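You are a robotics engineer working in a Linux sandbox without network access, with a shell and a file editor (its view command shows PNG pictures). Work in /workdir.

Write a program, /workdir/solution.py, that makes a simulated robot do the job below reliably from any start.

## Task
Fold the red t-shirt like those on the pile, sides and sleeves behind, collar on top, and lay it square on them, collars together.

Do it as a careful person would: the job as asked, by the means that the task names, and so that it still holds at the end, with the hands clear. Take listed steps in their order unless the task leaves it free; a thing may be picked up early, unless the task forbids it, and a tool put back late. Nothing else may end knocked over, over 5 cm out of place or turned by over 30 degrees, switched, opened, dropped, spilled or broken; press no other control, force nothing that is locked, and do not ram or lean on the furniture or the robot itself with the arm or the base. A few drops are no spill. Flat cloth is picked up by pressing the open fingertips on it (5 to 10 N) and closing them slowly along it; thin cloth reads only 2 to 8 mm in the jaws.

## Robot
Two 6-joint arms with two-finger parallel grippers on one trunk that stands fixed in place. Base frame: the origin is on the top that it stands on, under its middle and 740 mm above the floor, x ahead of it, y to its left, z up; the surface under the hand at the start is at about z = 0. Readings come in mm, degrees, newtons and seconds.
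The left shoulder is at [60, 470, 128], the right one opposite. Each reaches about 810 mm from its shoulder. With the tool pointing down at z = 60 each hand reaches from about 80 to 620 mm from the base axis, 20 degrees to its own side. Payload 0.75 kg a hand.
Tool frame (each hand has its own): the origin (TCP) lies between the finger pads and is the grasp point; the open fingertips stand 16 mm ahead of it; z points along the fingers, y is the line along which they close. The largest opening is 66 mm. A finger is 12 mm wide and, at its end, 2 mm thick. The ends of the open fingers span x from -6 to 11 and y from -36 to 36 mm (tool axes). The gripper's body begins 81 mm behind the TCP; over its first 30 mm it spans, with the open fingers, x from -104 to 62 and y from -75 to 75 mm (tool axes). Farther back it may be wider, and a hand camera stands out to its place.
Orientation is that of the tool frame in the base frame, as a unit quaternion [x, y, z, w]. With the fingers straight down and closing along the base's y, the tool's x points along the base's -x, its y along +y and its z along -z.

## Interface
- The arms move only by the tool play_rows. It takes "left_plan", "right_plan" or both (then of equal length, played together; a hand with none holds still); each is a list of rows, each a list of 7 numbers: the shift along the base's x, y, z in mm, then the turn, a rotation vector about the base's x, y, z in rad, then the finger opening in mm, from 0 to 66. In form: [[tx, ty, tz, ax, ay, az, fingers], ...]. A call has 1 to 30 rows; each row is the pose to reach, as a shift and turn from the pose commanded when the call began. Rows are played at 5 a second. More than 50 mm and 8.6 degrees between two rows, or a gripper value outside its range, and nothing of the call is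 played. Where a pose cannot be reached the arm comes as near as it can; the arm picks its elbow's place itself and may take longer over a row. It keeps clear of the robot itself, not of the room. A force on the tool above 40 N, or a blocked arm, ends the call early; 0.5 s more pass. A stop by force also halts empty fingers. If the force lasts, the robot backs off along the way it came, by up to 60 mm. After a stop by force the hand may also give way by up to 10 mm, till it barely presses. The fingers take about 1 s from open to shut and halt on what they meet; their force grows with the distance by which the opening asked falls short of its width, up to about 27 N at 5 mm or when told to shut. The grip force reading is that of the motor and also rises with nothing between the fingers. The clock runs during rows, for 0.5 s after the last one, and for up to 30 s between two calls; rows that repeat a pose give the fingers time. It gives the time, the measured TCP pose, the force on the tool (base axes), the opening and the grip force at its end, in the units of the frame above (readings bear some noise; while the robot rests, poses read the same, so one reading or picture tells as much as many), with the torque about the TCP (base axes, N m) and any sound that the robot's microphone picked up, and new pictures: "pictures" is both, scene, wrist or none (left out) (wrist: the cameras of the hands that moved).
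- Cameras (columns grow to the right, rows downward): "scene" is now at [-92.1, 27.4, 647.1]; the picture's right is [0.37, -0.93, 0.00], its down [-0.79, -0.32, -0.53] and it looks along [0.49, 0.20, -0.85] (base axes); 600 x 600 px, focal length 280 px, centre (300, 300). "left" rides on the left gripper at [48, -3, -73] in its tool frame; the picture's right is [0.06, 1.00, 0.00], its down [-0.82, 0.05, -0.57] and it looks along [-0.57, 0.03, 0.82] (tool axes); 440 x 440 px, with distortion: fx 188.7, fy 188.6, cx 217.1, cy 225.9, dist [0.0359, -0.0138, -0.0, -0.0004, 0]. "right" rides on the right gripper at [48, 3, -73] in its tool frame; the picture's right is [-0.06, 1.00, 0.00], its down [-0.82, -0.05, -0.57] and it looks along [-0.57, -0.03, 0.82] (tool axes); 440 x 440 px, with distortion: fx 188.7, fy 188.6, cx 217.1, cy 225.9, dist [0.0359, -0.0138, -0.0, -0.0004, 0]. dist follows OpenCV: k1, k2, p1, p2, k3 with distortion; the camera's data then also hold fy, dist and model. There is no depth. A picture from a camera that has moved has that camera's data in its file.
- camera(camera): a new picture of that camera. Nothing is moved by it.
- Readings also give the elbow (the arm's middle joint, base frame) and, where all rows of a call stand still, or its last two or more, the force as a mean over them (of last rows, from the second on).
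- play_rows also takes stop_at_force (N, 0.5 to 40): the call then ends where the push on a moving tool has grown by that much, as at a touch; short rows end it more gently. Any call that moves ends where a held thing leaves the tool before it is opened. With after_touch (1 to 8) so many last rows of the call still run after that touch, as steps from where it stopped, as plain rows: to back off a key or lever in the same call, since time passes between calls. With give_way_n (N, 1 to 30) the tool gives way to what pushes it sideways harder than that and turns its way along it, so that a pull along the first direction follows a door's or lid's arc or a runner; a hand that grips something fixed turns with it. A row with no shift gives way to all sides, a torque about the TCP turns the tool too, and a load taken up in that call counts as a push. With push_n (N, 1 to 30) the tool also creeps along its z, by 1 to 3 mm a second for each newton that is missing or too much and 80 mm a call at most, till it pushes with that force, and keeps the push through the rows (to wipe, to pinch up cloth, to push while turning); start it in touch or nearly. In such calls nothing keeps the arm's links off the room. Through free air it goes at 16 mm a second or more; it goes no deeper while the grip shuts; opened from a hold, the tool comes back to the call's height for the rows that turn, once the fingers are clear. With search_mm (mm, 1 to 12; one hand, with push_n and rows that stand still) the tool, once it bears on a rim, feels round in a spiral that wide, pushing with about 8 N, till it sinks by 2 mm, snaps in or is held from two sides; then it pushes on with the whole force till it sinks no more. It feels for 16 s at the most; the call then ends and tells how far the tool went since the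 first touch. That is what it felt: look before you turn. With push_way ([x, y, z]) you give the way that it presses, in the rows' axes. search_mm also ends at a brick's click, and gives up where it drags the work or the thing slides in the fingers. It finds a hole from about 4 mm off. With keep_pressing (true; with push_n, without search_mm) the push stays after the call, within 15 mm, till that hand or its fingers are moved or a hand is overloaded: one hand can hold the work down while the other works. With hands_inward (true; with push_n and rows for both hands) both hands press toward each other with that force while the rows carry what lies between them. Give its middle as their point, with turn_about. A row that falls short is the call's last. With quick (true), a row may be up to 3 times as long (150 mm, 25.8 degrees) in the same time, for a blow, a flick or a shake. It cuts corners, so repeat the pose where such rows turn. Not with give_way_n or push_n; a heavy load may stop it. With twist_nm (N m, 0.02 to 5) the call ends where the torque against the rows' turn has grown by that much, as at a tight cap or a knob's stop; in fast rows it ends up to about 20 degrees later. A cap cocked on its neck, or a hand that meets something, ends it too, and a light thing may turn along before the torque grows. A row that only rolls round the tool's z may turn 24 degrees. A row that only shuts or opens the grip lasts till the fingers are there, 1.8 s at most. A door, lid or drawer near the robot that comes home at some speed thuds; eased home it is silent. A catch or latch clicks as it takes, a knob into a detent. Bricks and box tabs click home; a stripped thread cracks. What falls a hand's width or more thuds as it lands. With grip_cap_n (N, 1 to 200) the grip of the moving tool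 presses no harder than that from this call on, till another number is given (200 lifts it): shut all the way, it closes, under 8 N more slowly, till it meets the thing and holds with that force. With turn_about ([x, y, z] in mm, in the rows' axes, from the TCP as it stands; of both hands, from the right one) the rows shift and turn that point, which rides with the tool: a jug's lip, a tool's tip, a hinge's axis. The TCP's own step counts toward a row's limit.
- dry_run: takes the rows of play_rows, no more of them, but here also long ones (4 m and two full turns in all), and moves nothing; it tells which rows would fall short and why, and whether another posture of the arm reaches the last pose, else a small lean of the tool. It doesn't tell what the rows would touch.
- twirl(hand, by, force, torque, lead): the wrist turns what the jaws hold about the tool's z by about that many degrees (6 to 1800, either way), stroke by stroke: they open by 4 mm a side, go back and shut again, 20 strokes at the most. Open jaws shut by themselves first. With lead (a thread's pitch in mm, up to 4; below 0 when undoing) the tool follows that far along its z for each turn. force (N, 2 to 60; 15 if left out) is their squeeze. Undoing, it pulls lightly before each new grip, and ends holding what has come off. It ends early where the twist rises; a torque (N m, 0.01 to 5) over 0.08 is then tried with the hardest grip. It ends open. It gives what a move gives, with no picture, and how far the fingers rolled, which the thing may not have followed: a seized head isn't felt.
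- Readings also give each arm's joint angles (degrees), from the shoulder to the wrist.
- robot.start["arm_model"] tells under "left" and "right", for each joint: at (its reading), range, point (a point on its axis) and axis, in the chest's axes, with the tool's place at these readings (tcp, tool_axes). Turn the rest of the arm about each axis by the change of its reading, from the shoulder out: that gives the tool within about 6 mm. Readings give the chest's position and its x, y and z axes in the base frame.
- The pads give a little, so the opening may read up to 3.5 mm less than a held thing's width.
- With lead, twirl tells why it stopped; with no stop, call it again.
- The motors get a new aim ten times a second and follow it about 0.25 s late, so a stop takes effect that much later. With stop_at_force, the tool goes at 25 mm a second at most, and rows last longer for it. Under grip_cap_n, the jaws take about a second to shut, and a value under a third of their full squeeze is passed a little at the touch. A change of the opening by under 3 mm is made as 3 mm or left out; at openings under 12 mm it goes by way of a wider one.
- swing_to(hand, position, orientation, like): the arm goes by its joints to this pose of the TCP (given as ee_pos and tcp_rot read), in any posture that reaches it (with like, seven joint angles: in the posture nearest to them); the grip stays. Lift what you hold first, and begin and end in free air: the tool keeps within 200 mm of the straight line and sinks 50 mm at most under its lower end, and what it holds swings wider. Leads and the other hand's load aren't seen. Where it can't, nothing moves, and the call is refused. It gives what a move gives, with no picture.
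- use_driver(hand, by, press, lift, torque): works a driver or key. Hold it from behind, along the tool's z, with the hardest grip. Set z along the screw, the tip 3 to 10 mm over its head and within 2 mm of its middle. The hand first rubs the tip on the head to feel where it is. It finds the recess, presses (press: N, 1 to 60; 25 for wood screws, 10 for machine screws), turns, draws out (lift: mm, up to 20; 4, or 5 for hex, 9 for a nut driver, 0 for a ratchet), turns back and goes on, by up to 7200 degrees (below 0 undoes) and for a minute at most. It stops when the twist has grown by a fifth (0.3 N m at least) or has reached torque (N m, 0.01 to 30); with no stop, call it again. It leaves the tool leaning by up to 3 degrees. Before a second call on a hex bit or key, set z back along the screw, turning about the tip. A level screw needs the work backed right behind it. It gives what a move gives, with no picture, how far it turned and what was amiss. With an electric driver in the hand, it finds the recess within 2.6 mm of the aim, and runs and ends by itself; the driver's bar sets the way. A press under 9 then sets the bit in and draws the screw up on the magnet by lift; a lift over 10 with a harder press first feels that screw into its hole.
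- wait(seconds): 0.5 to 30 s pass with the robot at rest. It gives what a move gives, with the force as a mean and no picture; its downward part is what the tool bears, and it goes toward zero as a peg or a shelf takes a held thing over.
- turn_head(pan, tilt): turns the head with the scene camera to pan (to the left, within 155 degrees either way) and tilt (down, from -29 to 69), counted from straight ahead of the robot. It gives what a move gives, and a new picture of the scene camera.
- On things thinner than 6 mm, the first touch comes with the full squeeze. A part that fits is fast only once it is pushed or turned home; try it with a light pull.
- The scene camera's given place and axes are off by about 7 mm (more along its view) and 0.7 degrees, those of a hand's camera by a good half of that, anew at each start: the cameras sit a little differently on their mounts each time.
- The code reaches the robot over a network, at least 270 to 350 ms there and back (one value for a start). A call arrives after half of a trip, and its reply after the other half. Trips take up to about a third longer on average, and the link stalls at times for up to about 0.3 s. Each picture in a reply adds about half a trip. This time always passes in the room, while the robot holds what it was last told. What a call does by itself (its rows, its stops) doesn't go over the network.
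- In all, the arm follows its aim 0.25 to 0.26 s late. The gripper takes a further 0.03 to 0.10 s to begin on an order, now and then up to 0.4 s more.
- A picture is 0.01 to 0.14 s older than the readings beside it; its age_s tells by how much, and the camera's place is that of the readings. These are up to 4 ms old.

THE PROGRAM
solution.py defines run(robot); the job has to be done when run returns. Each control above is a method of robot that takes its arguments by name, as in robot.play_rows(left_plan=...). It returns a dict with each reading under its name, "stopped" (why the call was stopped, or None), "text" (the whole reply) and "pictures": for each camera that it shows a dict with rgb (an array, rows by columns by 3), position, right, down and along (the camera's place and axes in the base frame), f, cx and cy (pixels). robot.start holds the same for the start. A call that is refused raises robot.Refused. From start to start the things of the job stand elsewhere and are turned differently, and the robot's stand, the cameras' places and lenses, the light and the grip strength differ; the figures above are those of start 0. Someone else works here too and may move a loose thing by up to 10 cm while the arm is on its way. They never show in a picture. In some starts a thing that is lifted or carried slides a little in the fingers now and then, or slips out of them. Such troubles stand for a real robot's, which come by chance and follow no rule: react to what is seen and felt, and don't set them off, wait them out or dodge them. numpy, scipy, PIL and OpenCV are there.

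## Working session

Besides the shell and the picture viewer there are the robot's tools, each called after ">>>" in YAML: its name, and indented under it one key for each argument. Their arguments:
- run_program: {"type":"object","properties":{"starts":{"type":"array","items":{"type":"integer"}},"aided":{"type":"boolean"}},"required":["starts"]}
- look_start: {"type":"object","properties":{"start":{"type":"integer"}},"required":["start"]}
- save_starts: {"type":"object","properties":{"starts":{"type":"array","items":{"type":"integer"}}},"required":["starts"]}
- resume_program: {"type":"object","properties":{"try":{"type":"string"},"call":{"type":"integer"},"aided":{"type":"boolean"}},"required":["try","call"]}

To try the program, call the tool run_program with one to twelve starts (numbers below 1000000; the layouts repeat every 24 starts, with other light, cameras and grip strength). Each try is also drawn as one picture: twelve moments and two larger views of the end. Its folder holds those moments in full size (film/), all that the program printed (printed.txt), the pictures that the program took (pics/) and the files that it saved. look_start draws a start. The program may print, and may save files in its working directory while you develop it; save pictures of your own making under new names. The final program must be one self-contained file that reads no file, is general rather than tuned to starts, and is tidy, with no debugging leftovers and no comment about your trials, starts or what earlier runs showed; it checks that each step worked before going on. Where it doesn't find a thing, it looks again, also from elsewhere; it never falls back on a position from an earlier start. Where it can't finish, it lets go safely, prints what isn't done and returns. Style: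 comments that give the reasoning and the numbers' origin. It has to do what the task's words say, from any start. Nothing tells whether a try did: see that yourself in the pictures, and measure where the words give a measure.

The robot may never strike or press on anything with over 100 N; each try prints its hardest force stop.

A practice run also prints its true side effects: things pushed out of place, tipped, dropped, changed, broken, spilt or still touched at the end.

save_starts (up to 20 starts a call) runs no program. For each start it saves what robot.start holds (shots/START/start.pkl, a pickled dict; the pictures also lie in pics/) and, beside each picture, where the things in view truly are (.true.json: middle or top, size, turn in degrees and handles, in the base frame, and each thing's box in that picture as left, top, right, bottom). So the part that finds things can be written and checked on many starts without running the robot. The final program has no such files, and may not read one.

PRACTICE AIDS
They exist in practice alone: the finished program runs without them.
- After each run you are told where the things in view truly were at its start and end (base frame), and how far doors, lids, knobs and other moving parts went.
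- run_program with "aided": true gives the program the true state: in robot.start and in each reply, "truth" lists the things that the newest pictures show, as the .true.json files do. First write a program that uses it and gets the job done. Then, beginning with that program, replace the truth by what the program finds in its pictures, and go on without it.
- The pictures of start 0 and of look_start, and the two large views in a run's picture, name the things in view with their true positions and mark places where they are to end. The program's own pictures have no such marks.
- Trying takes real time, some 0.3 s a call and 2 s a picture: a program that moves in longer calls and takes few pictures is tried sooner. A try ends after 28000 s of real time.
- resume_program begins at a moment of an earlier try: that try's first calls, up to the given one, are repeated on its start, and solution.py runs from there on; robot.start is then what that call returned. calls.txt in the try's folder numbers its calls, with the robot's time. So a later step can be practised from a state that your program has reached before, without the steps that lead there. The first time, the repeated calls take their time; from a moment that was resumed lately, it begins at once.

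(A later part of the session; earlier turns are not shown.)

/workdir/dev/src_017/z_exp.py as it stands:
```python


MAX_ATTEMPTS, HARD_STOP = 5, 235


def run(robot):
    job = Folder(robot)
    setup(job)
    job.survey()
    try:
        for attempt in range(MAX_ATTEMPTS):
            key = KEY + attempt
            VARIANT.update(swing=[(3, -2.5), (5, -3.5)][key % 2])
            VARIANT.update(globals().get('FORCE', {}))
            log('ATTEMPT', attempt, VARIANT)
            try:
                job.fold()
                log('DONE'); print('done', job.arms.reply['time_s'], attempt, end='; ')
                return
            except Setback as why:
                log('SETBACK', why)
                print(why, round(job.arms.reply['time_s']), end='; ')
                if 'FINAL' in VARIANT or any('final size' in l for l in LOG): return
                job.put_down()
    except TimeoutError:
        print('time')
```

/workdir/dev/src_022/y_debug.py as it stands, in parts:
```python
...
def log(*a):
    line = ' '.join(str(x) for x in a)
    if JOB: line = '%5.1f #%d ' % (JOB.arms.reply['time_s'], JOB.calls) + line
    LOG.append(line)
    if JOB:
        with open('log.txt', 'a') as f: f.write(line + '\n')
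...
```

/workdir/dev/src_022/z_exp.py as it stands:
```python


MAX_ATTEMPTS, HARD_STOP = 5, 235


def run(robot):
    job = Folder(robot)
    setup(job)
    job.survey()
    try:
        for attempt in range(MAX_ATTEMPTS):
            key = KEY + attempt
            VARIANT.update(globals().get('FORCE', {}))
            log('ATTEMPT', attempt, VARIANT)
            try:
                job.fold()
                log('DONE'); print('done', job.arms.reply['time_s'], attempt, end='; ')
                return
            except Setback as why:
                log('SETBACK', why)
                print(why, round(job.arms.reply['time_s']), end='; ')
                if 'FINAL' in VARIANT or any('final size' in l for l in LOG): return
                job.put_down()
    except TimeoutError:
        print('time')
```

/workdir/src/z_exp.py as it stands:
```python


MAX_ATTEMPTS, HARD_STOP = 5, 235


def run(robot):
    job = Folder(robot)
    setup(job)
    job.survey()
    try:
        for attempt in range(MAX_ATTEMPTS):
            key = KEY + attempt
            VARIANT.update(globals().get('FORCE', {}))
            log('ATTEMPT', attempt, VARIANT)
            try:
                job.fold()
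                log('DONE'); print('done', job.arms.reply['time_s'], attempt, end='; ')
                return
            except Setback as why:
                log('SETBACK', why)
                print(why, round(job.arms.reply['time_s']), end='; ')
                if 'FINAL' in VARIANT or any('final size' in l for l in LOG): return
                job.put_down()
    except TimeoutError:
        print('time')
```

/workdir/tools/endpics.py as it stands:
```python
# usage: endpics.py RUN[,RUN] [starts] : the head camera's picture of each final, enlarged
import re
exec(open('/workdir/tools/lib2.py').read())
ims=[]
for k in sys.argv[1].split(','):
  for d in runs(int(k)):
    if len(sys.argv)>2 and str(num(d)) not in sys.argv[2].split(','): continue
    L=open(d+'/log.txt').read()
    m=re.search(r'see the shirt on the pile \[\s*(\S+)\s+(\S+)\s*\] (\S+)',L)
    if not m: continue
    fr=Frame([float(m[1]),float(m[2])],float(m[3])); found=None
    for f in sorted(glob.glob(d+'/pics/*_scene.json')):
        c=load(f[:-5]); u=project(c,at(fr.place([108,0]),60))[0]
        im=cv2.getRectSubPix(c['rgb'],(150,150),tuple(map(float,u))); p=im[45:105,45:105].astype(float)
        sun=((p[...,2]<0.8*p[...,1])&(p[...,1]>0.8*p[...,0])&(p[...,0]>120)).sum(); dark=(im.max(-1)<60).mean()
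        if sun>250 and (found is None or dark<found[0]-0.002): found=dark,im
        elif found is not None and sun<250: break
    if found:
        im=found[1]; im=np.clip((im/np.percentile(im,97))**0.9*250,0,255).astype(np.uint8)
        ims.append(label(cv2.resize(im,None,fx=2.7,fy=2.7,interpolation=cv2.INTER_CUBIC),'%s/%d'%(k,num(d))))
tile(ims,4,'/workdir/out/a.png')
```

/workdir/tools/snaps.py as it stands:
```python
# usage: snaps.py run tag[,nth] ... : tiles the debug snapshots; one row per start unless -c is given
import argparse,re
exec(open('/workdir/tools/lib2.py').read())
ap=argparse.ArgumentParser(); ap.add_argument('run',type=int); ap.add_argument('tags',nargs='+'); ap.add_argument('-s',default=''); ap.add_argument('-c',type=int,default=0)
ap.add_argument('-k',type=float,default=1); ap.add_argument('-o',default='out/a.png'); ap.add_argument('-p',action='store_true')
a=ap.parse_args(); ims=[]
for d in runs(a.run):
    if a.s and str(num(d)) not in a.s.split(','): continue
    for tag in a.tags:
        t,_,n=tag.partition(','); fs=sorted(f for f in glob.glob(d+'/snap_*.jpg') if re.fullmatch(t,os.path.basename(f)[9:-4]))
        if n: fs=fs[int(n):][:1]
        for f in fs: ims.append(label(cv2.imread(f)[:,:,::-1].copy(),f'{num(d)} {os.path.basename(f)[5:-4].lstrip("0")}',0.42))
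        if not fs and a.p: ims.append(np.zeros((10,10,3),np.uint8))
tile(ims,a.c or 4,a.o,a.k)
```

```bash
cd /workdir; diff dev/src_016/g_fold.py src/g_fold.py; cat dev/src_016/z_exp.py; python3 tools/finals.py 016; python3 tools/finals.py 017; python3 tools/finals.py 022
```

```text
10a11,14
>     def __init__(self, robot):
>         super().__init__(robot)
>         self.landing_error = np.zeros(3)   # down, across and turn, in the pile's frame
> 
21c25
<         log('see', what, frame.origin.round(), round(frame.angle), 'from', guess.origin.round(), round(guess.angle), round(matcher.cost(frame), 1), extent(view.cloth, frame, 1, MARKS).T.tolist(), extent(view.cloth, frame, 0, [-60, 0, 60]).T.tolist())
---
>         log('see', what, frame.origin.round(), round(frame.angle), 'from', guess.origin.round(), round(guess.angle), round(matcher.cost(frame), 1), log_extent(view.cloth, frame, 1, MARKS), log_extent(view.cloth, frame, 0, [-60, 0, 60]))
72a77,80
>     @staticmethod
>     def first_side_error(view, frame):
>         return extent(view.cloth, frame, 1, MARKS)[:, 0] + CREASES
> 
75,77c83,88
<         # The hem ends up underneath, so it may be narrower than planned.
<         too_narrow = extent(view.cloth, frame, 1, MARKS)[:, 0] + CREASES
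<         if not (too_narrow.min() > -20 and too_narrow[:3].max() < 20 and too_narrow.max() < 27):
---
>         # The shoulder spreads when the shirt is turned over, so there it had better be narrow than wide.
>         too_narrow = self.first_side_error(view, frame)
>         if too_narrow[:2].min() < -17 or np.abs(too_narrow).max() > 29:
>             # A tilted hand gathers more cloth on one side, and will do so again.
>             for hand, error in zip(HANDS, too_narrow[[0, -1]]):
>                 self.crease_error[hand] = np.clip(self.crease_error[hand] + error / 2, -10, 10)
87c98,100
<         creases = {LEFT: SHOULDER_CREASE + V('sleeve_more', 19), RIGHT: HEM_CREASE + V('hem_more', 2)}
---
>         # A first side that is too wide is made up for in part, so that the collar stays near the middle.
>         too_wide = max(0, -self.first_side_error(view, frame)[:2].mean())
>         creases = {LEFT: SHOULDER_CREASE + V('sleeve_more', 21) - 0.7 * too_wide, RIGHT: HEM_CREASE + V('hem_more', 2)}
108c121
<         if not (too_wide[:3].max() < 26 and too_wide.max() < 36 and too_wide[:3].min() > -22):
---
>         if too_wide[:3].max() > 26 or too_wide.max() > 36 or too_wide[:3].min() < -28:
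115c128
<                            frame.angle + 180, slack=12, width=55, **how)
---
>                            frame.angle + 180 + 45 * SIDE[hand], slack=12, width=55, **how)
122c135,136
<         return self.end_grips(frame, down, sides, 17, gap=40, thick=12, heading=heading, facing=heading if heading < 72 else None)
---
>         return self.end_grips(frame, down, sides, 17, gap=40, thick=12, least=ONE_PLY, heading=heading,
>                               facing=heading if heading < 72 else None)
150c164
<         self.arms.move(*(Leg(goals(k, z), 110, taut=True) for k in (1, 2, 3)), **press)
---
>         self.arms.move(*(Leg(goals(k, z), 110, rows=3, taut=True) for k in range(1, len(frames))), **press)
178a193,198
>     def target(self):
>         """Where to lay the shirt: on the pile, less what an earlier laying has missed it by."""
>         middle = np.array([FOLDED_LENGTH / 2, 0])
>         turned = Frame(self.pile.place(middle - self.landing_error[:2]), self.pile.angle - self.landing_error[2])
>         return Frame(turned.place(-middle), turned.angle)
> 
181c201
<         final = wrap(self.pile.angle + 180) + 90
---
>         final = lambda: wrap(self.target().angle + 180) + 90
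185c205,206
<         self.pinch(view, self.end_grips(frame, down, sides, 21, gap=44, thick=24, heading=final))
---
>         # A flap that the jaws miss would sag and open the side, so they go well onto the upper half.
>         self.pinch(view, self.end_grips(frame, down, sides, V('inset', 29), gap=44, thick=24, least=FOUR_PLIES, heading=final()))
188c209
<         last = down - ends.mean() + FOLDED_LENGTH / 2 + V('further', 8)
---
>         last = down - ends.mean() + FOLDED_LENGTH / 2 + V('further', 16)
191c212
<         over = lambda part, z, tilt=0: self.both(self.pile.place([first + part * (last - first), middle - across]), final,
---
>         over = lambda part, z, tilt=0: self.both(self.target().place([first + part * (last - first), middle - across - 3]), final(),
197,200c218,225
<         tilt = V('final_lean', 35)
<         self.carry(Leg(over(0, hang + 5), 60), Leg(over(0.3, 0.82 * hang, 0.3 * tilt), 110),
<                    Leg(over(0.62, 0.56 * hang, 0.7 * tilt), 130), Leg(over(0.85, 0.34 * hang, tilt), 130))
<         self.carry(Leg(over(0.96, 38, tilt), 100), Leg(over(1, V('final_z', 18), tilt), 60))
---
>         pile = self.pile_now(3.5)
>         log('pile now', self.pile.local(pile.origin).round(), round(wrap(pile.angle - self.pile.angle)))
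>         if dist(pile.origin, self.pile.origin) > 20:   # someone has moved it meanwhile
>             self.arms.room.pile = pile
>             self.carry(Leg(over(0, hang + 35), 80, taut=True, ease=True))
>         self.carry(Leg(over(0, hang + 5), 60), Leg(over(0.3, 0.82 * hang, 10), 110),
>                    Leg(over(0.62, 0.56 * hang, 25), 130), Leg(over(0.85, 0.34 * hang, 35), 130))
>         self.carry(Leg(over(0.96, 38, 35), 100), Leg(over(1, V('final_z', 18), 35), 60), pictures='scene')
201a227
>         snap('held', self.look(PILE_HEIGHT + 21), self.pile.place(FOLDED), around=self.pile.place([108, 0]))
203,204c229
<         # The hands draw back as they open, or the front fingers would push a wrinkle into the chest.
<         self.let_go(LEFT, RIGHT, aside=V('back', 0) * self.pile.axes[0])
---
>         self.let_go(LEFT, RIGHT)
222a248,249
>             # Part of a miss is chance; the part that the arms' own errors make will come again.
>             self.landing_error += 0.6 * np.clip([*off.mean(0), wrap(frame.angle - self.pile.angle)], [-20, -20, -8], [20, 20, 8])


MAX_ATTEMPTS, HARD_STOP = 5, 400


def run(robot):
    job = Folder(robot)
    setup(job)
    job.survey()
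    done = 0
    try:
        for attempt in range(MAX_ATTEMPTS):
            key = KEY + attempt
            VARIANT.update(spot=[[95, 15], [42, 0]][key % 2], back=[0, 14][key // 2 % 2], drag=[6, 14][key // 4 % 2])
            VARIANT.update(globals().get('FORCE', {}))
            log('ATTEMPT', attempt, VARIANT)
            try:
                job.fold()
                log('DONE'); print('done', job.arms.reply['time_s'], attempt, end='; ')
                done += 1
                if done == 2: return
            except Setback as why:
                log('SETBACK', why)
                print(why, round(job.arms.reply['time_s']), end='; ')
                job.put_down()
    except TimeoutError:
        print('time')
  24 175.8 corners [[-112, -101], [-110, 91], [107, -89], [95, 75]] centre [ 3 -8] neck [-120   -7] top 77.0 pile [255.0, -141.0] 171
        final size [3. 3.] turn 2 off [[-2.0, -8.0, 1.0, -6.0], [-12.0, -9.0, -4.0, -1.0]] proud [1. 2. 3. 9.]
  29 174.4 corners [[-109, -97], [-112, 89], [111, -80], [112, 65]] centre [ 9 -5] neck [-119   -8] top 78.0 pile [234.0, -85.0] 156
        final size [8. 1.] turn 2 off [[-3.0, -10.0, 5.0, -2.0], [-6.0, -5.0, 2.0, 3.0]] proud [2. 2. 5. 8.]
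  31 166.8 corners [[-86, -102], [-106, 91], [117, -71], [98, 76]] centre [14  1] neck [-105  -18] top 82.0 pile [26.0, -252.0] 184
        final size [6. 8.] turn 7 off [[10.0, -14.0, 15.0, -9.0], [-13.0, -6.0, 16.0, 22.0]] proud [2. 4. 3. 6.]
  33 169.8 corners [[-107, -102], [-117, 85], [104, -76], [84, 73]] centre [ 0 -2] neck [-119  -23] top 78.0 pile [86.0, -187.0] 177
        final size [-10. -12.] turn 7 off [[8.0, -11.0, -3.0, -23.0], [-8.0, -21.0, 17.0, 3.0]] proud [ 4.  1.  2. 12.]
  34 168.0 corners [[-108, -101], [-112, 101], [109, -83], [85, 87]] centre [1 1] neck [-120  -26] top 80.0 pile [70.0, -214.0] 182
        final size [5. 6.] turn 6 off [[-2.0, -21.0, 2.0, -17.0], [-11.0, -6.0, 12.0, 17.0]] proud [ 4.  3.  2. 10.]
  35 205.0 corners [[-114, -77], [-113, 101], [104, -84], [88, 79]] centre [-4  2] neck [-123   -9] top 75.0 pile [78.0, -225.0] 183
        final size [4. 2.] turn 0 off [[-14.0, -15.0, -10.0, -11.0], [5.0, 7.0, 6.0, 8.0]] proud [5. 2. 3. 5.]
  38 173.3 corners [[-132, -60], [-102, 112], [96, -78], [105, 71]] centre [1 2] neck [-120    5] top 81.0 pile [185.0, -183.0] 203
        final size [-0. -2.] turn -5 off [[-18.0, -1.0, -19.0, -2.0], [9.0, 6.0, -11.0, -14.0]] proud [ 3. 14.  0.  6.]
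  41 190.1 corners [[-97, -112], [-122, 92], [110, -80], [87, 88]] centre [ 4 -2] neck [-120  -26] top 78.0 pile [242.0, -93.0] 157
        final size [-6.  5.] turn 6 off [[8.0, -12.0, 1.0, -19.0], [-14.0, -10.0, 9.0, 13.0]] proud [1. 3. 1. 7.]
  42 168.9 corners [[-113, -87], [-95, 98], [93, -77], [100, 65]] centre [5 1] neck [-118   -1] top 82.0 pile [138.0, -198.0] 202
        final size [ 1. -8.] turn 0 off [[-7.0, -8.0, -7.0, -8.0], [8.0, -0.0, 9.0, 1.0]] proud [ 4.  7.  4. 13.]
  44 386.2 corners [[-90, -76], [-98, 105], [107, -68], [102, 95]] centre [11 12] neck [-106   13] top 79.0 pile [0.0, -233.0] 161
        final size [ 5. 12.] turn 2 off [[-4.0, -11.0, 1.0, -5.0], [6.0, 18.0, 13.0, 25.0]] proud [3. 3. 1. 8.]
  27 172.6 corners [[-89, -134], [-127, 92], [97, -83], [91, 92]] centre [-3 -5] neck [-122   -6] top 81.0 pile [182.0, -163.0] 178
        final size [ 5. 34.] turn 3 off [[-3.0, -12.0, 2.0, -7.0], [-30.0, 4.0, -20.0, 14.0]] proud [ 2. 21.  3.  2.]
  30 199.6 corners [[-107, -95], [-119, 122], [105, -63], [104, 98]] centre [-2 19] neck [-126   28] top 81.0 pile [215.0, -131.0] 194
        final size [23. 29.] turn 5 off [[-12.0, -30.0, 10.0, -7.0], [-16.0, 13.0, 5.0, 33.0]] proud [5. 4. 2. 6.]
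  32 172.2 corners [[-97, -124], [-90, 107], [96, -86], [117, 80]] centre [13 -5] neck [-111   39] top 84.0 pile [134.0, -191.0] 199
        final size [13. 47.] turn -11 off [[-27.0, 15.0, -19.0, 24.0], [-8.0, 35.0, -52.0, -9.0]] proud [ 6. 20.  3.  5.]
  36 168.4 corners [[-110, -87], [-109, 93], [111, -81], [102, 65]] centre [ 4 -4] neck [-118   -7] top 77.0 pile [58.0, -218.0] 190
        final size [ 1. -1.] turn -2 off [[-8.0, -2.0, -7.0, -1.0], [0.0, -1.0, -7.0, -8.0]] proud [4. 3. 5. 7.]
  37 174.7 corners [[-117, -81], [-105, 114], [102, -79], [99, 83]] centre [2 4] neck [-119   26] top 79.0 pile [64.0, -201.0] 161
        final size [ 5. 29.] turn -3 off [[-13.0, -3.0, -9.0, 2.0], [-7.0, 22.0, -18.0, 11.0]] proud [ 2. 19.  3.  4.]
  43 178.1 corners [[-116, -73], [-100, 126], [102, -78], [108, 94]] centre [ 2 19] neck [-119    8] top 76.0 pile [63.0, -192.0] 162
        final size [ 7. 14.] turn -1 off [[-10.0, -5.0, -3.0, 1.0], [13.0, 27.0, 8.0, 22.0]] proud [2. 5. 0. 1.]
  45 177.4 corners [[-124, -85], [-126, 90], [95, -78], [86, 80]] centre [-11   6] neck [-119    4] top 75.0 pile [208.0, -114.0] 182
        final size [-7.  3.] turn 2 off [[-5.0, -11.0, -12.0, -18.0], [4.0, 7.0, 11.0, 14.0]] proud [3. 2. 1. 8.]
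  62 174.5 corners [[-118, -76], [-114, 113], [88, -77], [88, 83]] centre [-8 13] neck [-119    6] top 81.0 pile [185.0, -183.0] 203
        final size [0. 3.] turn 0 off [[-10.0, -11.0, -10.0, -11.0], [10.0, 13.0, 12.0, 15.0]] proud [4. 2. 1. 3.]
  65 165.7 corners [[-102, -102], [-111, 94], [107, -85], [102, 81]] centre [11  2] neck [-119  -15] top 84.0 pile [242.0, -93.0] 157
        final size [ 9. 13.] turn 2 off [[-1.0, -9.0, 8.0, -0.0], [-11.0, 2.0, -1.0, 12.0]] proud [2. 2. 4. 8.]
  26 176.5 corners [[-110, -87], [-106, 94], [107, -92], [101, 79]] centre [10 -4] neck [-117  -16] top 75.0 pile [174.0, -185.0] 206
        final size [ 5. 19.] turn -2 off [[-8.0, -2.0, -3.0, 3.0], [-16.0, 3.0, -22.0, -4.0]] proud [ 3. 14.  2.  1.]
  27 199.2 corners [[-131, -79], [-118, 63], [114, -81], [101, 55]] centre [ 13 -18] neck [-120  -24] top 86.0 pile [182.0, -163.0] 178
        final size [ 11. -24.] turn 2 off [[-4.0, -11.0, 6.0, -0.0], [-9.0, -33.0, 0.0, -24.0]] proud [8. 1. 3. 4.]
  28 176.9 corners [[-107, -103], [-101, 117], [113, -89], [109, 85]] centre [ 9 -3] neck [-117   -7] top 73.0 pile [79.0, -212.0] 171
        final size [15. 38.] turn 1 off [[-7.0, -12.0, 8.0, 2.0], [-25.0, 13.0, -19.0, 19.0]] proud [5. 8. 2. 8.]
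  32 179.9 corners [[-91, -84], [-90, 122], [112, -75], [108, 89]] centre [13  9] neck [-113   -1] top 78.0 pile [134.0, -191.0] 199
        final size [12. 27.] turn 4 off [[-1.0, -14.0, 11.0, -3.0], [-10.0, 16.0, 4.0, 31.0]] proud [5. 2. 1. 7.]
  37 163.3 corners [[-109, -84], [-100, 119], [95, -89], [106, 85]] centre [2 6] neck [-116   42] top 82.0 pile [64.0, -201.0] 161
        final size [ 5. 47.] turn -7 off [[-19.0, 8.0, -15.0, 11.0], [-9.0, 36.0, -36.0, 9.0]] proud [ 3. 11.  2.  9.]
  39 176.0 corners [[-68, -89], [-69, 97], [139, -94], [132, 65]] centre [42 -8] neck [-78 -11] top 79.0 pile [213.0, -150.0] 189
        final size [ 2. -8.] turn -2 off [[26.0, 32.0, 27.0, 33.0], [2.0, -6.0, -5.0, -14.0]] proud [ 5.  5.  2. 11.]
  43 169.1 corners [[-116, -76], [-103, 85], [113, -78], [109, 78]] centre [17  0] neck [-106  -21] top 80.0 pile [63.0, -192.0] 162
        final size [  2. -10.] turn 0 off [[2.0, 2.0, 4.0, 4.0], [8.0, -2.0, 7.0, -3.0]] proud [6. 2. 1. 8.]
  46 172.1 corners [[-108, -89], [-113, 78], [112, -66], [99, 72]] centre [ 6 -4] neck [-115  -20] top 78.0 pile [93.0, -181.0] 176
        final size [ 5. -8.] turn 7 off [[2.0, -19.0, 4.0, -17.0], [-7.0, -16.0, 20.0, 11.0]] proud [ 5.  1.  2. 10.]
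  47 189.0 corners [[-96, -75], [-90, 106], [122, -70], [125, 83]] centre [20 10] neck [-104   19] top 76.0 pile [104.0, -200.0] 201
        final size [17. 29.] turn -4 off [[-9.0, 7.0, 8.0, 23.0], [4.0, 32.0, -13.0, 15.0]] proud [ 4. 12.  1.  3.]
  59 179.8 corners [[-74, -80], [-75, 101], [106, -88], [113, 57]] centre [17 -1] neck [-82   3] top 85.0 pile [78.0, -225.0] 183
        final size [-18. -11.] turn -3 off [[14.0, 24.0, -4.0, 6.0], [15.0, 3.0, 3.0, -8.0]] proud [2. 3. 2. 8.]
```

```bash
cd /workdir; python3 tools/endpics.py 022 && cp out/a.png out/e22.png; python3 tools/endpics.py 016 && cp out/a.png out/e16.png; ls runs/022_start28 | tr '\n' ' '
```

```text
calls.txt film film.png log.txt pics printed.txt snap_001_top.jpg snap_002_corner.jpg snap_003_pinchl.jpg snap_004_trail.jpg snap_005_pinchr.jpg snap_006_hem.jpg snap_007_pinchr.jpg snap_008_top.jpg snap_009_pinchl.jpg snap_010_the_first_side.jpg snap_011_pinchr.jpg snap_012_pinchl.jpg snap_013_the_second_side.jpg snap_014_the_second_side.jpg snap_015_the_second_side.jpg snap_016_pinchl.jpg snap_017_pinchr.jpg snap_018_the_half_fold.jpg snap_019_pinchl.jpg snap_020_pinchr.jpg snap_021_rawlifted.jpg snap_022_held.jpg snap_023_the_shirt_on_the_pile.jpg snap_024_final.jpg snap_025_wrist.jpg solution.py texts.txt 
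```

View /workdir/out/e22.png

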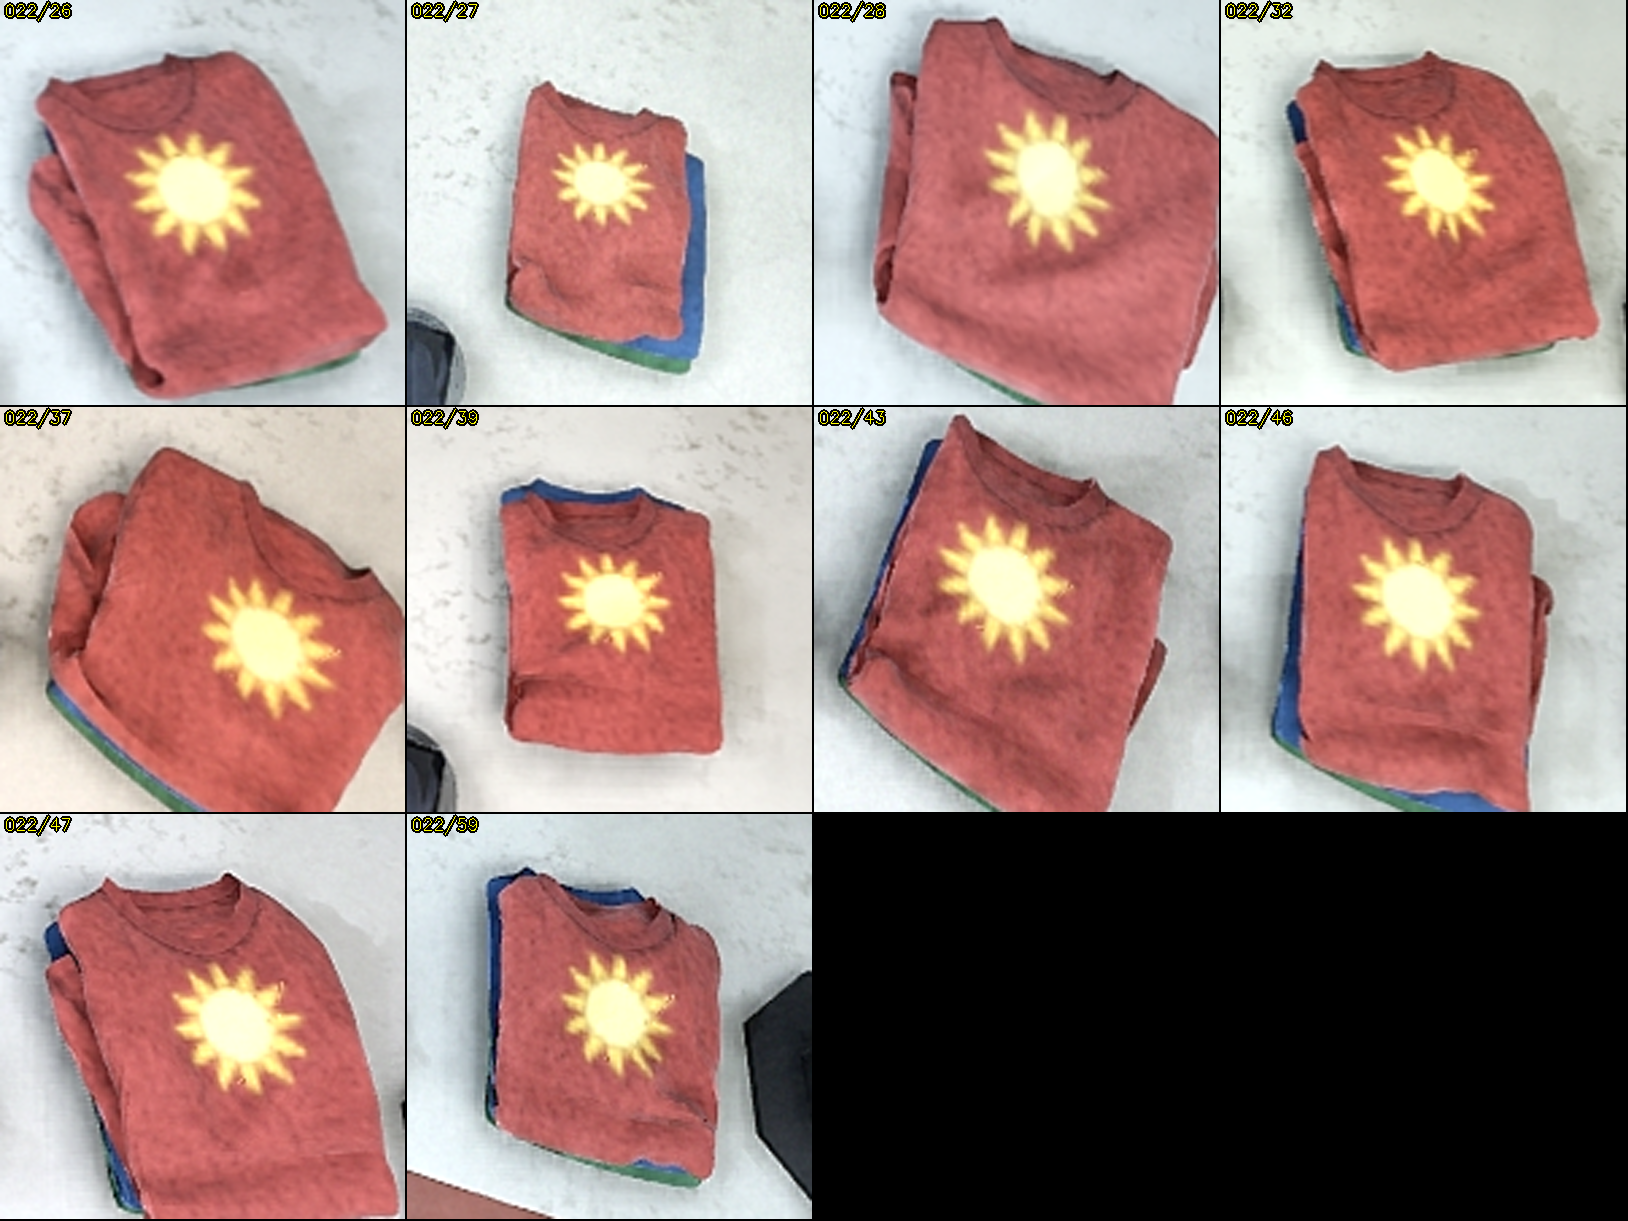

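View /workdir/out/e16.png

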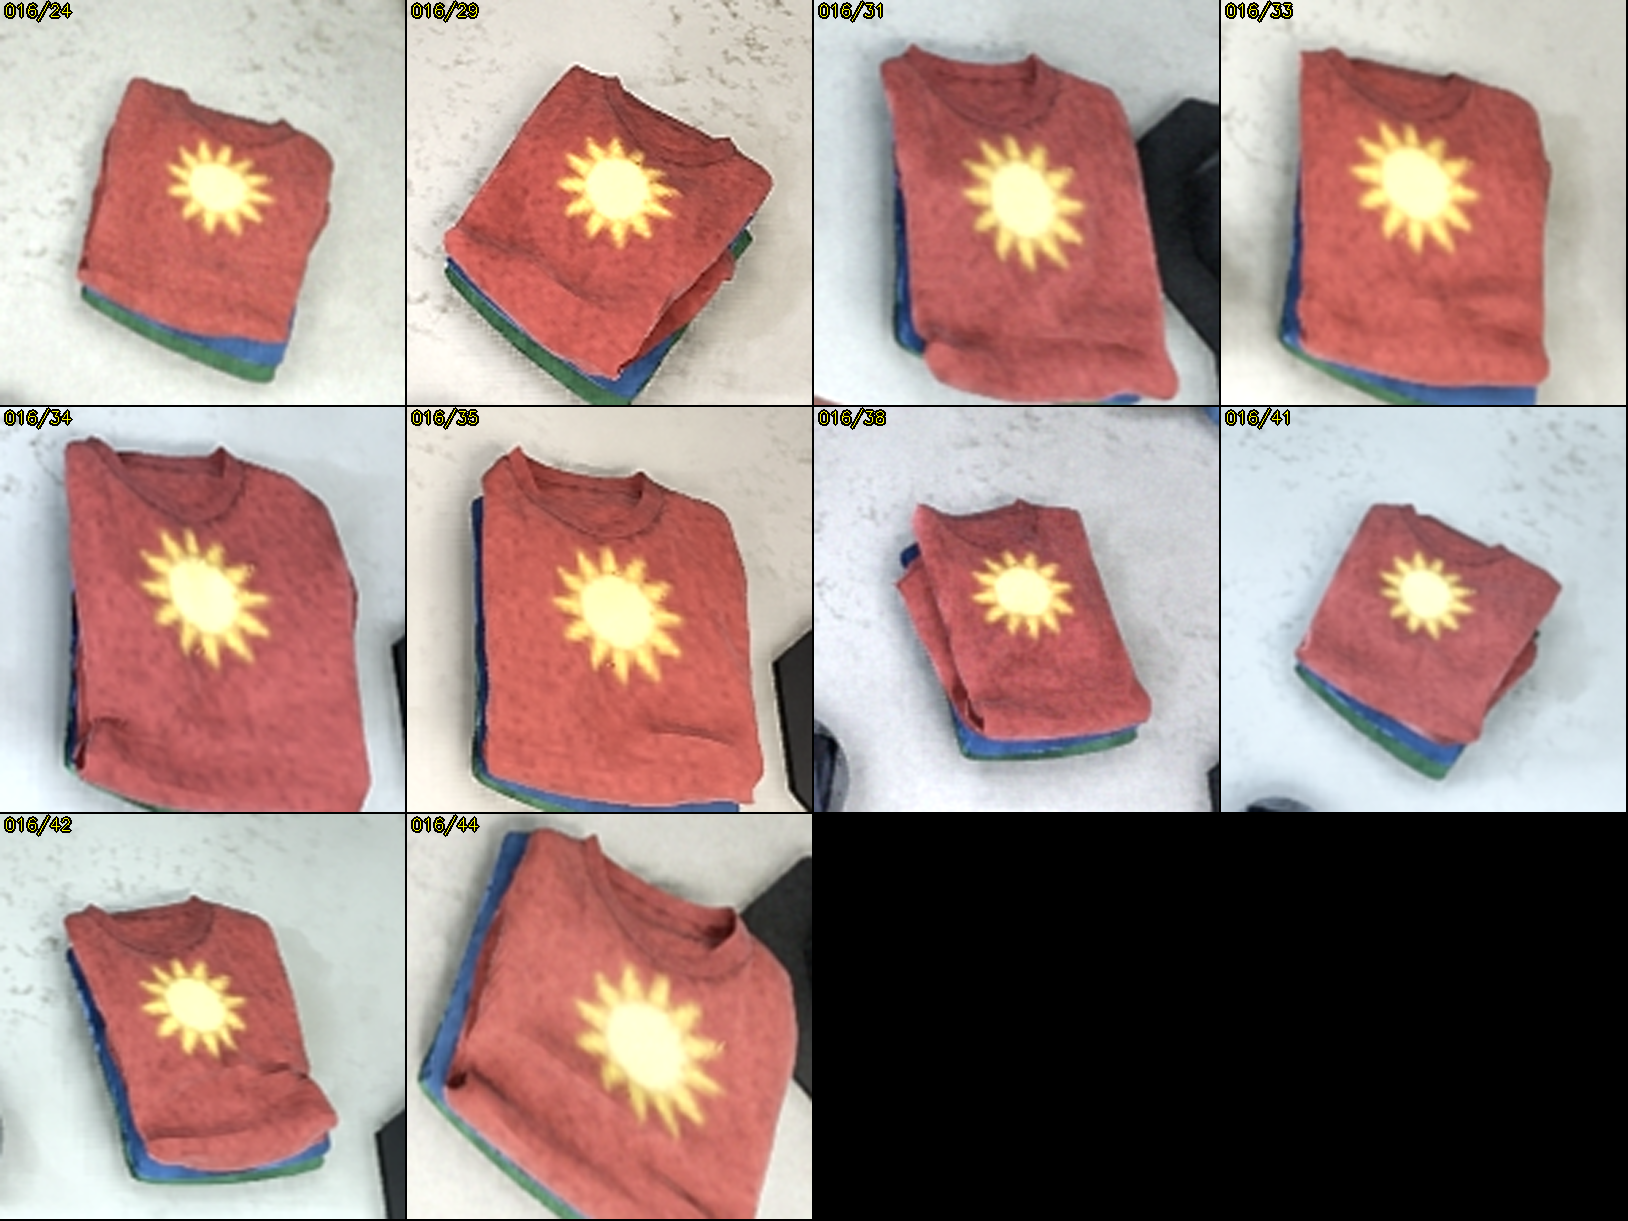

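```bash
cd /workdir; grep -h TRUTH runs/016_start24/log.txt | cut -c1-1200; grep -hE 'final size|see the shirt on' runs/016_start24/log.txt; echo; cat runs/016_start24/printed.txt | cut -c1-1500; echo; tail -25 runs/022_start28/log.txt | cut -c1-330
```

```text
175.8 #54 TRUTH {"name": "red t-shirt", "centre": [253.0, -133.0, 55.0], "corners": [[381.0, -59.0, 49.0], [163.0, -36.0, 55.0], [149.0, -200.0, 66.0], [349.0, -248.0, 30.0]], "top_z": 77.0, "own_corners": [[326.0, -76.0, 52.0], [313.0, -190.0, 48.0], [312.0, -104.0, 59.0], [317.0, -177.0, 44.0]], "lies_open": 0.3, "neck": [375.0, -153.0, 32.0]}
175.8 #54 TRUTH {"name": "folded blue t-shirt", "centre": [255.0, -141.0, 31.0], "size": [189.0, 229.0, 21.0], "yaw": -99.0, "tilt": 0, "foot_top_z": [21.0, 42.0]}
175.8 #54 TRUTH {"name": "folded green t-shirt", "centre": [252.0, -154.0, 10.0], "size": [189.0, 229.0, 21.0], "yaw": -101.0, "tilt": 0, "foot_top_z": [-2.0, 22.0]}
175.8 #54 see the shirt on the pile [ 369. -136.] 174 from [ 362. -147.] 172 3.9 [[-90.0, -87.0, nan, nan, nan], [100.0, 87.0, nan, nan, nan]] [[1.0, 11.0, 4.0], [217.0, 223.0, 210.0]]
175.8 #54 final size [3. 3.] turn 2 off [[-2.0, -8.0, 1.0, -6.0], [-12.0, -9.0, -4.0, -1.0]] proud [1. 2. 3. 9.]

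done 175.8 0; time

127.9 #38 pinch left [478.  -1.] closing -30 yaw 66 [ -3. -22.] guess [-20. -18.] shift [-26. -10.]
132.4 #39 pinched real 1050 l [478.  -2.   8.] F[ 3. -3. 10.] w2.5/32.9
132.4 #40 pinch right [ 411. -115.] closing -30 yaw 60 [11. 18.] guess [-14.  -7.] shift [ -4. -15.]
136.7 #41 pinched real 1110 r [ 415. -113.    3.] F[-1.  1.  9.] w1.8/32.7
143.0 #43 halved real 1202 l [165. 171.  32.] F[-1. -1.  4.] w2.5/32.8 r [98. 60. 23.] F[2. 8. 1.] w1.8/33.1 [[116, 132, 44], [102, 91, 14], [156, 128, 7], [157, 90, 20]] [78.0, 143.0, 2.0] 47.0
143.0 #43 leans [(65, [2.0, -32.0]), (59, [-11.0, 10.0])] 32
146.8 #45 see the half fold [ 93. 127.] -27 from [ 75. 146.] -30 3.8 [[-87.0, -87.0, nan, nan, nan], [86.0, 88.0, nan, nan, nan]] [[-9.0, -10.0, -16.0], [214.0, 216.0, 216.0]]
146.8 #45 seen real 1231 [[104, 142, 5], [102, 91, 12], [154, 129, 7], [156, 91, 20]] [76.0, 142.0, 2.0] 37.0
150.4 #46 pinch left [304.  86.] closing -27 yaw -117 [-16. -31.] guess [-22. -14.] shift [-18.  -8.]
154.7 #47 pinched real 1288 l [304.  84.  13.] F[-2.  2. 11.] w4.5/32.7
154.7 #48 pinch right [251. -17.] closing -27 yaw 63 [ 9. 19.] guess [-13. -15.] shift [ -5. -13.]
159.1 #49 pinched real 1357 r [255. -10.   7.] F[-0.  1.  9.] w4.8/33.0
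165.5 #50 lifted real 1543 l [ 195. -163.  262.] F[-2.  6. -3.] w4.2/33.3 r [ 185. -275.  266.] F[4. 9. 6.] w4.0/33.6 [[178, -132, 69], [157, -315, 96], [183, -242, 86], [160, -195, 100]] [193.0, -240.0, 30.0] 277.0
165.5 #50 pile now [ 2. -0.] 0
171.7 #52 placed 196 208 real 1694 l [  -2. -138.   61.] F[0. 2. 5.] w3.8/33.8 r [ -16. -249.   60.] F[4. 1. 2.] w3.8/33.3 [[150, -101, 25], [112, -304, 44], [141, -218, 59], [122, -203, 44]] [196.0, -219.0, 37.0] 73.0
171.7 #52 leans [array([-16., -22.]), array([35.,  4.])] 29
176.9 #54 end real 1740 [[155, -104, 23], [108, -304, 44], [142, -220, 59], [123, -204, 44]] [196.0, -223.0, 36.0] 73.0
176.9 #54 PILE MOVED [ 0.  1. -2.] at end
176.9 #54 TRUTH {"name": "red t-shirt", "centre": [71.0, -208.0, 52.0], "corners": [[201.0, -127.0, 40.0], [-19.0, -106.0, 56.0], [-42.0, -279.0, 53.0], [161.0, -343.0, 36.0]], "top_z": 73.0, "own_corners": [[155.0, -104.0, 23.0], [108.0, -304.0, 44.0], [142.0, -220.0, 59.0], [123.0, -204.0, 44.0]], "lies_open": 0.34, "neck": [1
176.9 #54 TRUTH {"name": "folded blue t-shirt", "centre": [79.0, -212.0, 31.0], "size": [189.0, 229.0, 21.0], "yaw": -99.0, "tilt": 0, "foot_top_z": [21.0, 42.0]}
176.9 #54 TRUTH {"name": "folded green t-shirt", "centre": [76.0, -225.0, 10.0], "size": [189.0, 229.0, 21.0], "yaw": -102.0, "tilt": 0, "foot_top_z": [-2.0, 22.0]}
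176.9 #54 see the shirt on the pile [ 191. -198.] 174 from [ 195. -223.] 173 7.2 [[-94.0, -86.0, nan, nan, nan], [128.0, 116.0, nan, nan, nan]] [[-11.0, -5.0, -11.0], [211.0, 216.0, 217.0]]
176.9 #54 seen real 1740 [[155, -104, 23], [108, -304, 44], [142, -220, 59], [123, -204, 44]] [196.0, -223.0, 36.0] 73.0
176.9 #54 final size [15. 38.] turn 1 off [[-7.0, -12.0, 8.0, 2.0], [-25.0, 13.0, -19.0, 19.0]] proud [5. 8. 2. 8.]
176.9 #55 SETBACK the shirt does not lie square on the pile
```

```bash
cd /workdir; python3 - <<'E'
import glob,json,re,numpy as np
for run in ('015','016','017','022'):
  for d in sorted(glob.glob('runs/%s_start*'%run)):
    red=None
    for l in open(d+'/log.txt'):
        if 'TRUTH' in l:
            t=json.loads(l[l.find('{'):])
            if t['name'].startswith('red'): red=t
        if 'final size' in l and red:
            print(run,d.split('start')[1].rjust(3),{k:red[k] for k in red if k in('size','yaw','top_z')},l[l.find('final'):l.find('off')], l[l.find('proud'):].strip())
E
```

```text
015  12 {'top_z': 79.0} final size [13.  0.] turn 0  proud [1. 4. 1. 2.]
015  15 {'top_z': 77.0} final size [-7. -2.] turn 0  proud [ 5.  2.  1. 10.]
015  16 {'top_z': 80.0} final size [ -6. -15.] turn 3  proud [ 6.  2.  3. 13.]
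015  19 {'top_z': 80.0} final size [-12.  11.] turn -5  proud [8. 9. 4. 1.]
015  22 {'top_z': 78.0} final size [125.  -8.] turn 7  proud [   6.    5. -125.   11.]
015  25 {'top_z': 83.0} final size [-17.  -5.] turn -6  proud [ 1. 13.  2.  5.]
015   3 {'top_z': 84.0} final size [-8. -5.] turn 5  proud [4. 1. 3. 7.]
015   6 {'top_z': 82.0} final size [ 2. -3.] turn 5  proud [ 5. 11.  2.  3.]
015   8 {'top_z': 80.0} final size [ 5. 11.] turn -1  proud [7. 2. 2. 2.]
016  24 {'top_z': 77.0} final size [3. 3.] turn 2  proud [1. 2. 3. 9.]
016  29 {'top_z': 78.0} final size [8. 1.] turn 2  proud [2. 2. 5. 8.]
016  31 {'top_z': 82.0} final size [6. 8.] turn 7  proud [2. 4. 3. 6.]
016  33 {'top_z': 78.0} final size [-10. -12.] turn 7  proud [ 4.  1.  2. 12.]
016  34 {'top_z': 80.0} final size [5. 6.] turn 6  proud [ 4.  3.  2. 10.]
016  35 {'top_z': 75.0} final size [4. 2.] turn 0  proud [5. 2. 3. 5.]
016  38 {'top_z': 81.0} final size [-0. -2.] turn -5  proud [ 3. 14.  0.  6.]
016  41 {'top_z': 78.0} final size [-6.  5.] turn 6  proud [1. 3. 1. 7.]
016  42 {'top_z': 82.0} final size [ 1. -8.] turn 0  proud [ 4.  7.  4. 13.]
016  44 {'top_z': 79.0} final size [ 5. 12.] turn 2  proud [3. 3. 1. 8.]
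017  27 {'top_z': 81.0} final size [ 5. 34.] turn 3  proud [ 2. 21.  3.  2.]
017  30 {'top_z': 81.0} final size [23. 29.] turn 5  proud [5. 4. 2. 6.]
017  32 {'top_z': 84.0} final size [13. 47.] turn -11  proud [ 6. 20.  3.  5.]
017  36 {'top_z': 77.0} final size [ 1. -1.] turn -2  proud [4. 3. 5. 7.]
017  37 {'top_z': 79.0} final size [ 5. 29.] turn -3  proud [ 2. 19.  3.  4.]
017  43 {'top_z': 76.0} final size [ 7. 14.] turn -1  proud [2. 5. 0. 1.]
017  45 {'top_z': 75.0} final size [-7.  3.] turn 2  proud [3. 2. 1. 8.]
017  62 {'top_z': 81.0} final size [0. 3.] turn 0  proud [4. 2. 1. 3.]
017  65 {'top_z': 84.0} final size [ 9. 13.] turn 2  proud [2. 2. 4. 8.]
022  26 {'top_z': 75.0} final size [ 5. 19.] turn -2  proud [ 3. 14.  2.  1.]
022  27 {'top_z': 86.0} final size [ 11. -24.] turn 2  proud [8. 1. 3. 4.]
022  28 {'top_z': 73.0} final size [15. 38.] turn 1  proud [5. 8. 2. 8.]
022  32 {'top_z': 78.0} final size [12. 27.] turn 4  proud [5. 2. 1. 7.]
022  37 {'top_z': 82.0} final size [ 5. 47.] turn -7  proud [ 3. 11.  2.  9.]
022  39 {'top_z': 79.0} final size [ 2. -8.] turn -2  proud [ 5.  5.  2. 11.]
022  43 {'top_z': 80.0} final size [  2. -10.] turn 0  proud [6. 2. 1. 8.]
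022  46 {'top_z': 78.0} final size [ 5. -8.] turn 7  proud [ 5.  1.  2. 10.]
022  47 {'top_z': 76.0} final size [17. 29.] turn -4  proud [ 4. 12.  1.  3.]
022  59 {'top_z': 85.0} final size [-18. -11.] turn -3  proud [2. 3. 2. 8.]
```

```bash
cd /workdir; cat tools/neck.py; for r in 016 017 022; do python3 tools/neck.py $r; done
```

```text
# usage: neck.py RUN : widths of the two sides at the shoulders, measured from the true neck
import re,sys,glob,numpy as np,math,ast
def way(a): return np.array([math.cos(math.radians(a)),math.sin(math.radians(a))])
for d in sorted(glob.glob('/workdir/runs/%03d_start*'%int(sys.argv[1])),key=lambda d:int(d.split('start')[1])):
    L=open(d+'/log.txt').read().split('\n'); bias=None; out=''
    for a,b in zip(L,L[1:]):
        m=re.search(r' see (.*?) \[\s*(\S+)\s+(\S+)\s*\] (\S+) from \[.*?\] \S+ (\S+) (\[\[.*?\]\]) (\[\[.*\]\])',a)
        n=re.search(r'\]\] (\[.*?\]) ',b)
        if not m or not n: continue
        o=np.array([float(m[2]),float(m[3])]); ang=float(m[4]); neck=np.array(ast.literal_eval(n[1]))[:2]
        ext=np.array(eval(m[6],{'nan':np.nan}))
        if m[1]=='the first side':
            bias=neck-(o+12*way(ang))
            if out: print(out)
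            out='%5s first %s hem %d'%(d.split('start')[1],ext[0,:3].astype(int),ext[0,4]); last=None
        elif bias is not None and a!=last:
            off=(neck-bias-o)@way(ang+90); last=a
            out+=' | %s %d %d (%d %d)'%(m[1][4:8],*(ext[:,0]-off),*(ext[:,1]-off*0.8))
    if out: print(out)
   24 first [-70 -67 -66] hem -71 | seco -71 92 (-70 87) | seco -74 83 (-73 81) | half -76 79 (-78 80) | shir -101 88 (-95 78)
   24 first [-80 -79 -77] hem -74 | seco -83 90 (-81 88)
   28 first [ -26  -67 -103] hem -143
   28 first [ -91  -95 -100] hem -100
   28 first [-99 -99 -98] hem -99
   29 first [-82 -80 -76] hem -78 | seco -85 80 (-85 75) | seco -89 78 (-86 74) | half -94 77 (-90 79) | shir -83 96 (-82 95)
   29 first [-79 -78 -76] hem -73 | seco -84 74 (-84 73) | seco -86 72 (-83 74) | half -91 79 (-89 82)
   31 first [-90 -83 -77] hem -72 | seco -94 86 (-89 80) | seco -103 76 (-91 73) | half -103 70 (-97 67) | shir -74 117 (-75 102)
   31 first [-85 -82 -79] hem -69 | seco -88 94 (-87 91)
   33 first [-70 -67 -69] hem -78 | seco -71 88 (-69 86) | seco -74 86 (-70 85) | half -81 81 (-78 84) | shir -86 92 (-83 76)
   34 first [-77 -71 -68] hem -60 | seco -80 95 (-76 87) | seco -82 88 (-77 82) | half -84 82 (-84 83) | shir -81 111 (-82 96)
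   34 first [-71 -71 -70] hem -72 | seco -72 95 (-70 93) | seco -75 90 (-72 87)
   35 first [-79 -76 -72] hem -62 | seco -81 93 (-81 97) | seco -104 65 (-94 76) | half -103 67 (-97 73) | shir -73 113 (-74 100)
   38 first [-71 -68 -67] hem -62 | seco -76 70 (-75 69) | seco -97 52 (-88 55) | half -100 49 (-97 58) | shir -88 99 (-78 94)
   38 first [-81 -79 -74] hem -63
   41 first [-77 -77 -76] hem -77 | seco -76 94 (-75 90) | seco -94 78 (-87 78) | half -102 68 (-99 73) | shir -77 108 (-76 99)
   42 first [-79 -75 -69] hem -66 | seco -83 84 (-79 79) | seco -92 71 (-84 70) | half -95 68 (-86 71) | shir -77 103 (-75 83)
   44 first [-73 -71 -68] hem -70 | seco -77 96 (-73 93) | seco -77 93 (-75 90) | half -79 90 (-81 95) | shir -95 102 (-91 94)
   47 first [-85 -80 -74] hem -68 | seco -89 81 (-84 80) | seco -88 78 (-83 79) | seco -88 81 (-83 82)
   47 first [-83 -73 -69] hem -66 | seco -86 99 (-78 96) | seco -90 91 (-79 87) | seco -89 90 (-80 88) | seco -91 88 (-83 86)
   27 first [-88 -86 -83] hem -83 | seco -88 86 (-79 87) | seco -93 79 (-81 79) | half -95 76 (-93 74) | shir -121 103 (-104 96)
   30 first [-71 -72 -76] hem -81 | seco -69 79 (-70 83) | seco -85 65 (-81 71) | half -89 74 (-90 76) | shir -131 82 (-118 81)
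   32 first [-79 -74 -74] hem -75 | seco -83 95 (-78 94) | seco -93 84 (-87 81) | half -97 83 (-91 82) | shir -148 89 (-114 87)
   36 first [-65 -64 -65] hem -74 | seco -67 90 (-66 88) | seco -72 81 (-70 82) | half -77 78 (-76 86) | shir -87 97 (-86 88)
   37 first [-83 -79 -75] hem -73 | seco -85 77 (-77 75) | seco -84 72 (-78 70) | half -84 91 (-77 88) | shir -102 90 (-122 83)
   43 first [-80 -77 -75] hem -76 | seco -80 88 (-77 85) | seco -88 79 (-82 77) | half -92 73 (-91 76) | shir -96 100 (-90 99)
   45 first [-64 -62 -61] hem -59 | seco -65 87 (-67 87) | seco -82 70 (-75 71) | half -84 71 (-84 71) | shir -80 106 (-83 86)
   59 first [-61 -61 -60] hem -65
   62 first [-82 -79 -75] hem -72 | seco -82 101 (-81 93) | seco -104 79 (-91 77) | half -110 75 (-100 72) | shir -70 105 (-71 109)
   65 first [-89 -85 -80] hem -73 | seco -91 89 (-87 85) | seco -98 82 (-93 77) | half -99 81 (-94 80) | shir -76 116 (-79 103)
   26 first [-72 -71 -68] hem -70 | seco -77 72 (-78 74) | seco -80 69 (-76 73) | half -85 81 (-79 88) | shir -95 111 (-89 102)
   27 first [-69 -68 -67] hem -71 | seco -69 87 (-65 87) | seco -82 67 (-75 72) | half -99 63 (-95 64) | shir -70 84 (-72 78)
   28 first [-95 -95 -94] hem -93 | seco -98 76 (-92 78) | seco -101 71 (-92 74) | half -105 67 (-101 73) | shir -113 108 (-101 100)
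   32 first [-91 -87 -85] hem -80 | seco -98 83 (-94 74) | seco -98 77 (-89 74) | half -103 72 (-98 70) | shir -94 114 (-95 99)
   37 first [-73 -72 -70] hem -72 | seco -74 89 (-71 84) | seco -74 86 (-69 83) | half -76 96 (-72 92) | shir -129 94 (-131 89)
   39 first [-73 -67 -62] hem -60 | seco -74 84 (-74 84) | seco -90 67 (-84 71) | half -91 67 (-87 72) | shir -73 105 (-72 92)
   43 first [-77 -75 -72] hem -71 | seco -78 76 (-74 76) | seco -91 62 (-83 66) | half -94 59 (-91 61) | shir -69 100 (-72 94)
   46 first [-74 -73 -74] hem -76 | seco -75 83 (-72 81) | seco -76 74 (-74 76) | half -78 74 (-78 72) | shir -77 99 (-78 82)
   47 first [-84 -83 -79] hem -82 | seco -86 97 (-80 94) | seco -91 89 (-87 83) | half -92 88 (-86 83) | shir -112 108 (-100 104)
   49 first [-89 -87 -85] hem -78 | seco -94 96 (-89 76) | seco -90 91 (-79 85)
   59 first [-78 -73 -67] hem -61 | seco -84 90 (-79 85) | seco -88 74 (-83 76) | half -92 76 (-89 72) | shir -78 90 (-81 79)
```

```bash
cd /workdir; python3 tools/snaps.py 22 'the_second_side,-1' 'the_half_fold,-1' 'rawlifted,-1' 'final,-1' -s 26,28,32,37,47,43 -c 8 -k 0.62; python3 -c "
from PIL import Image; print(Image.open('/workdir/out/a.png').size)"
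```

```text
(2044, 729)
```

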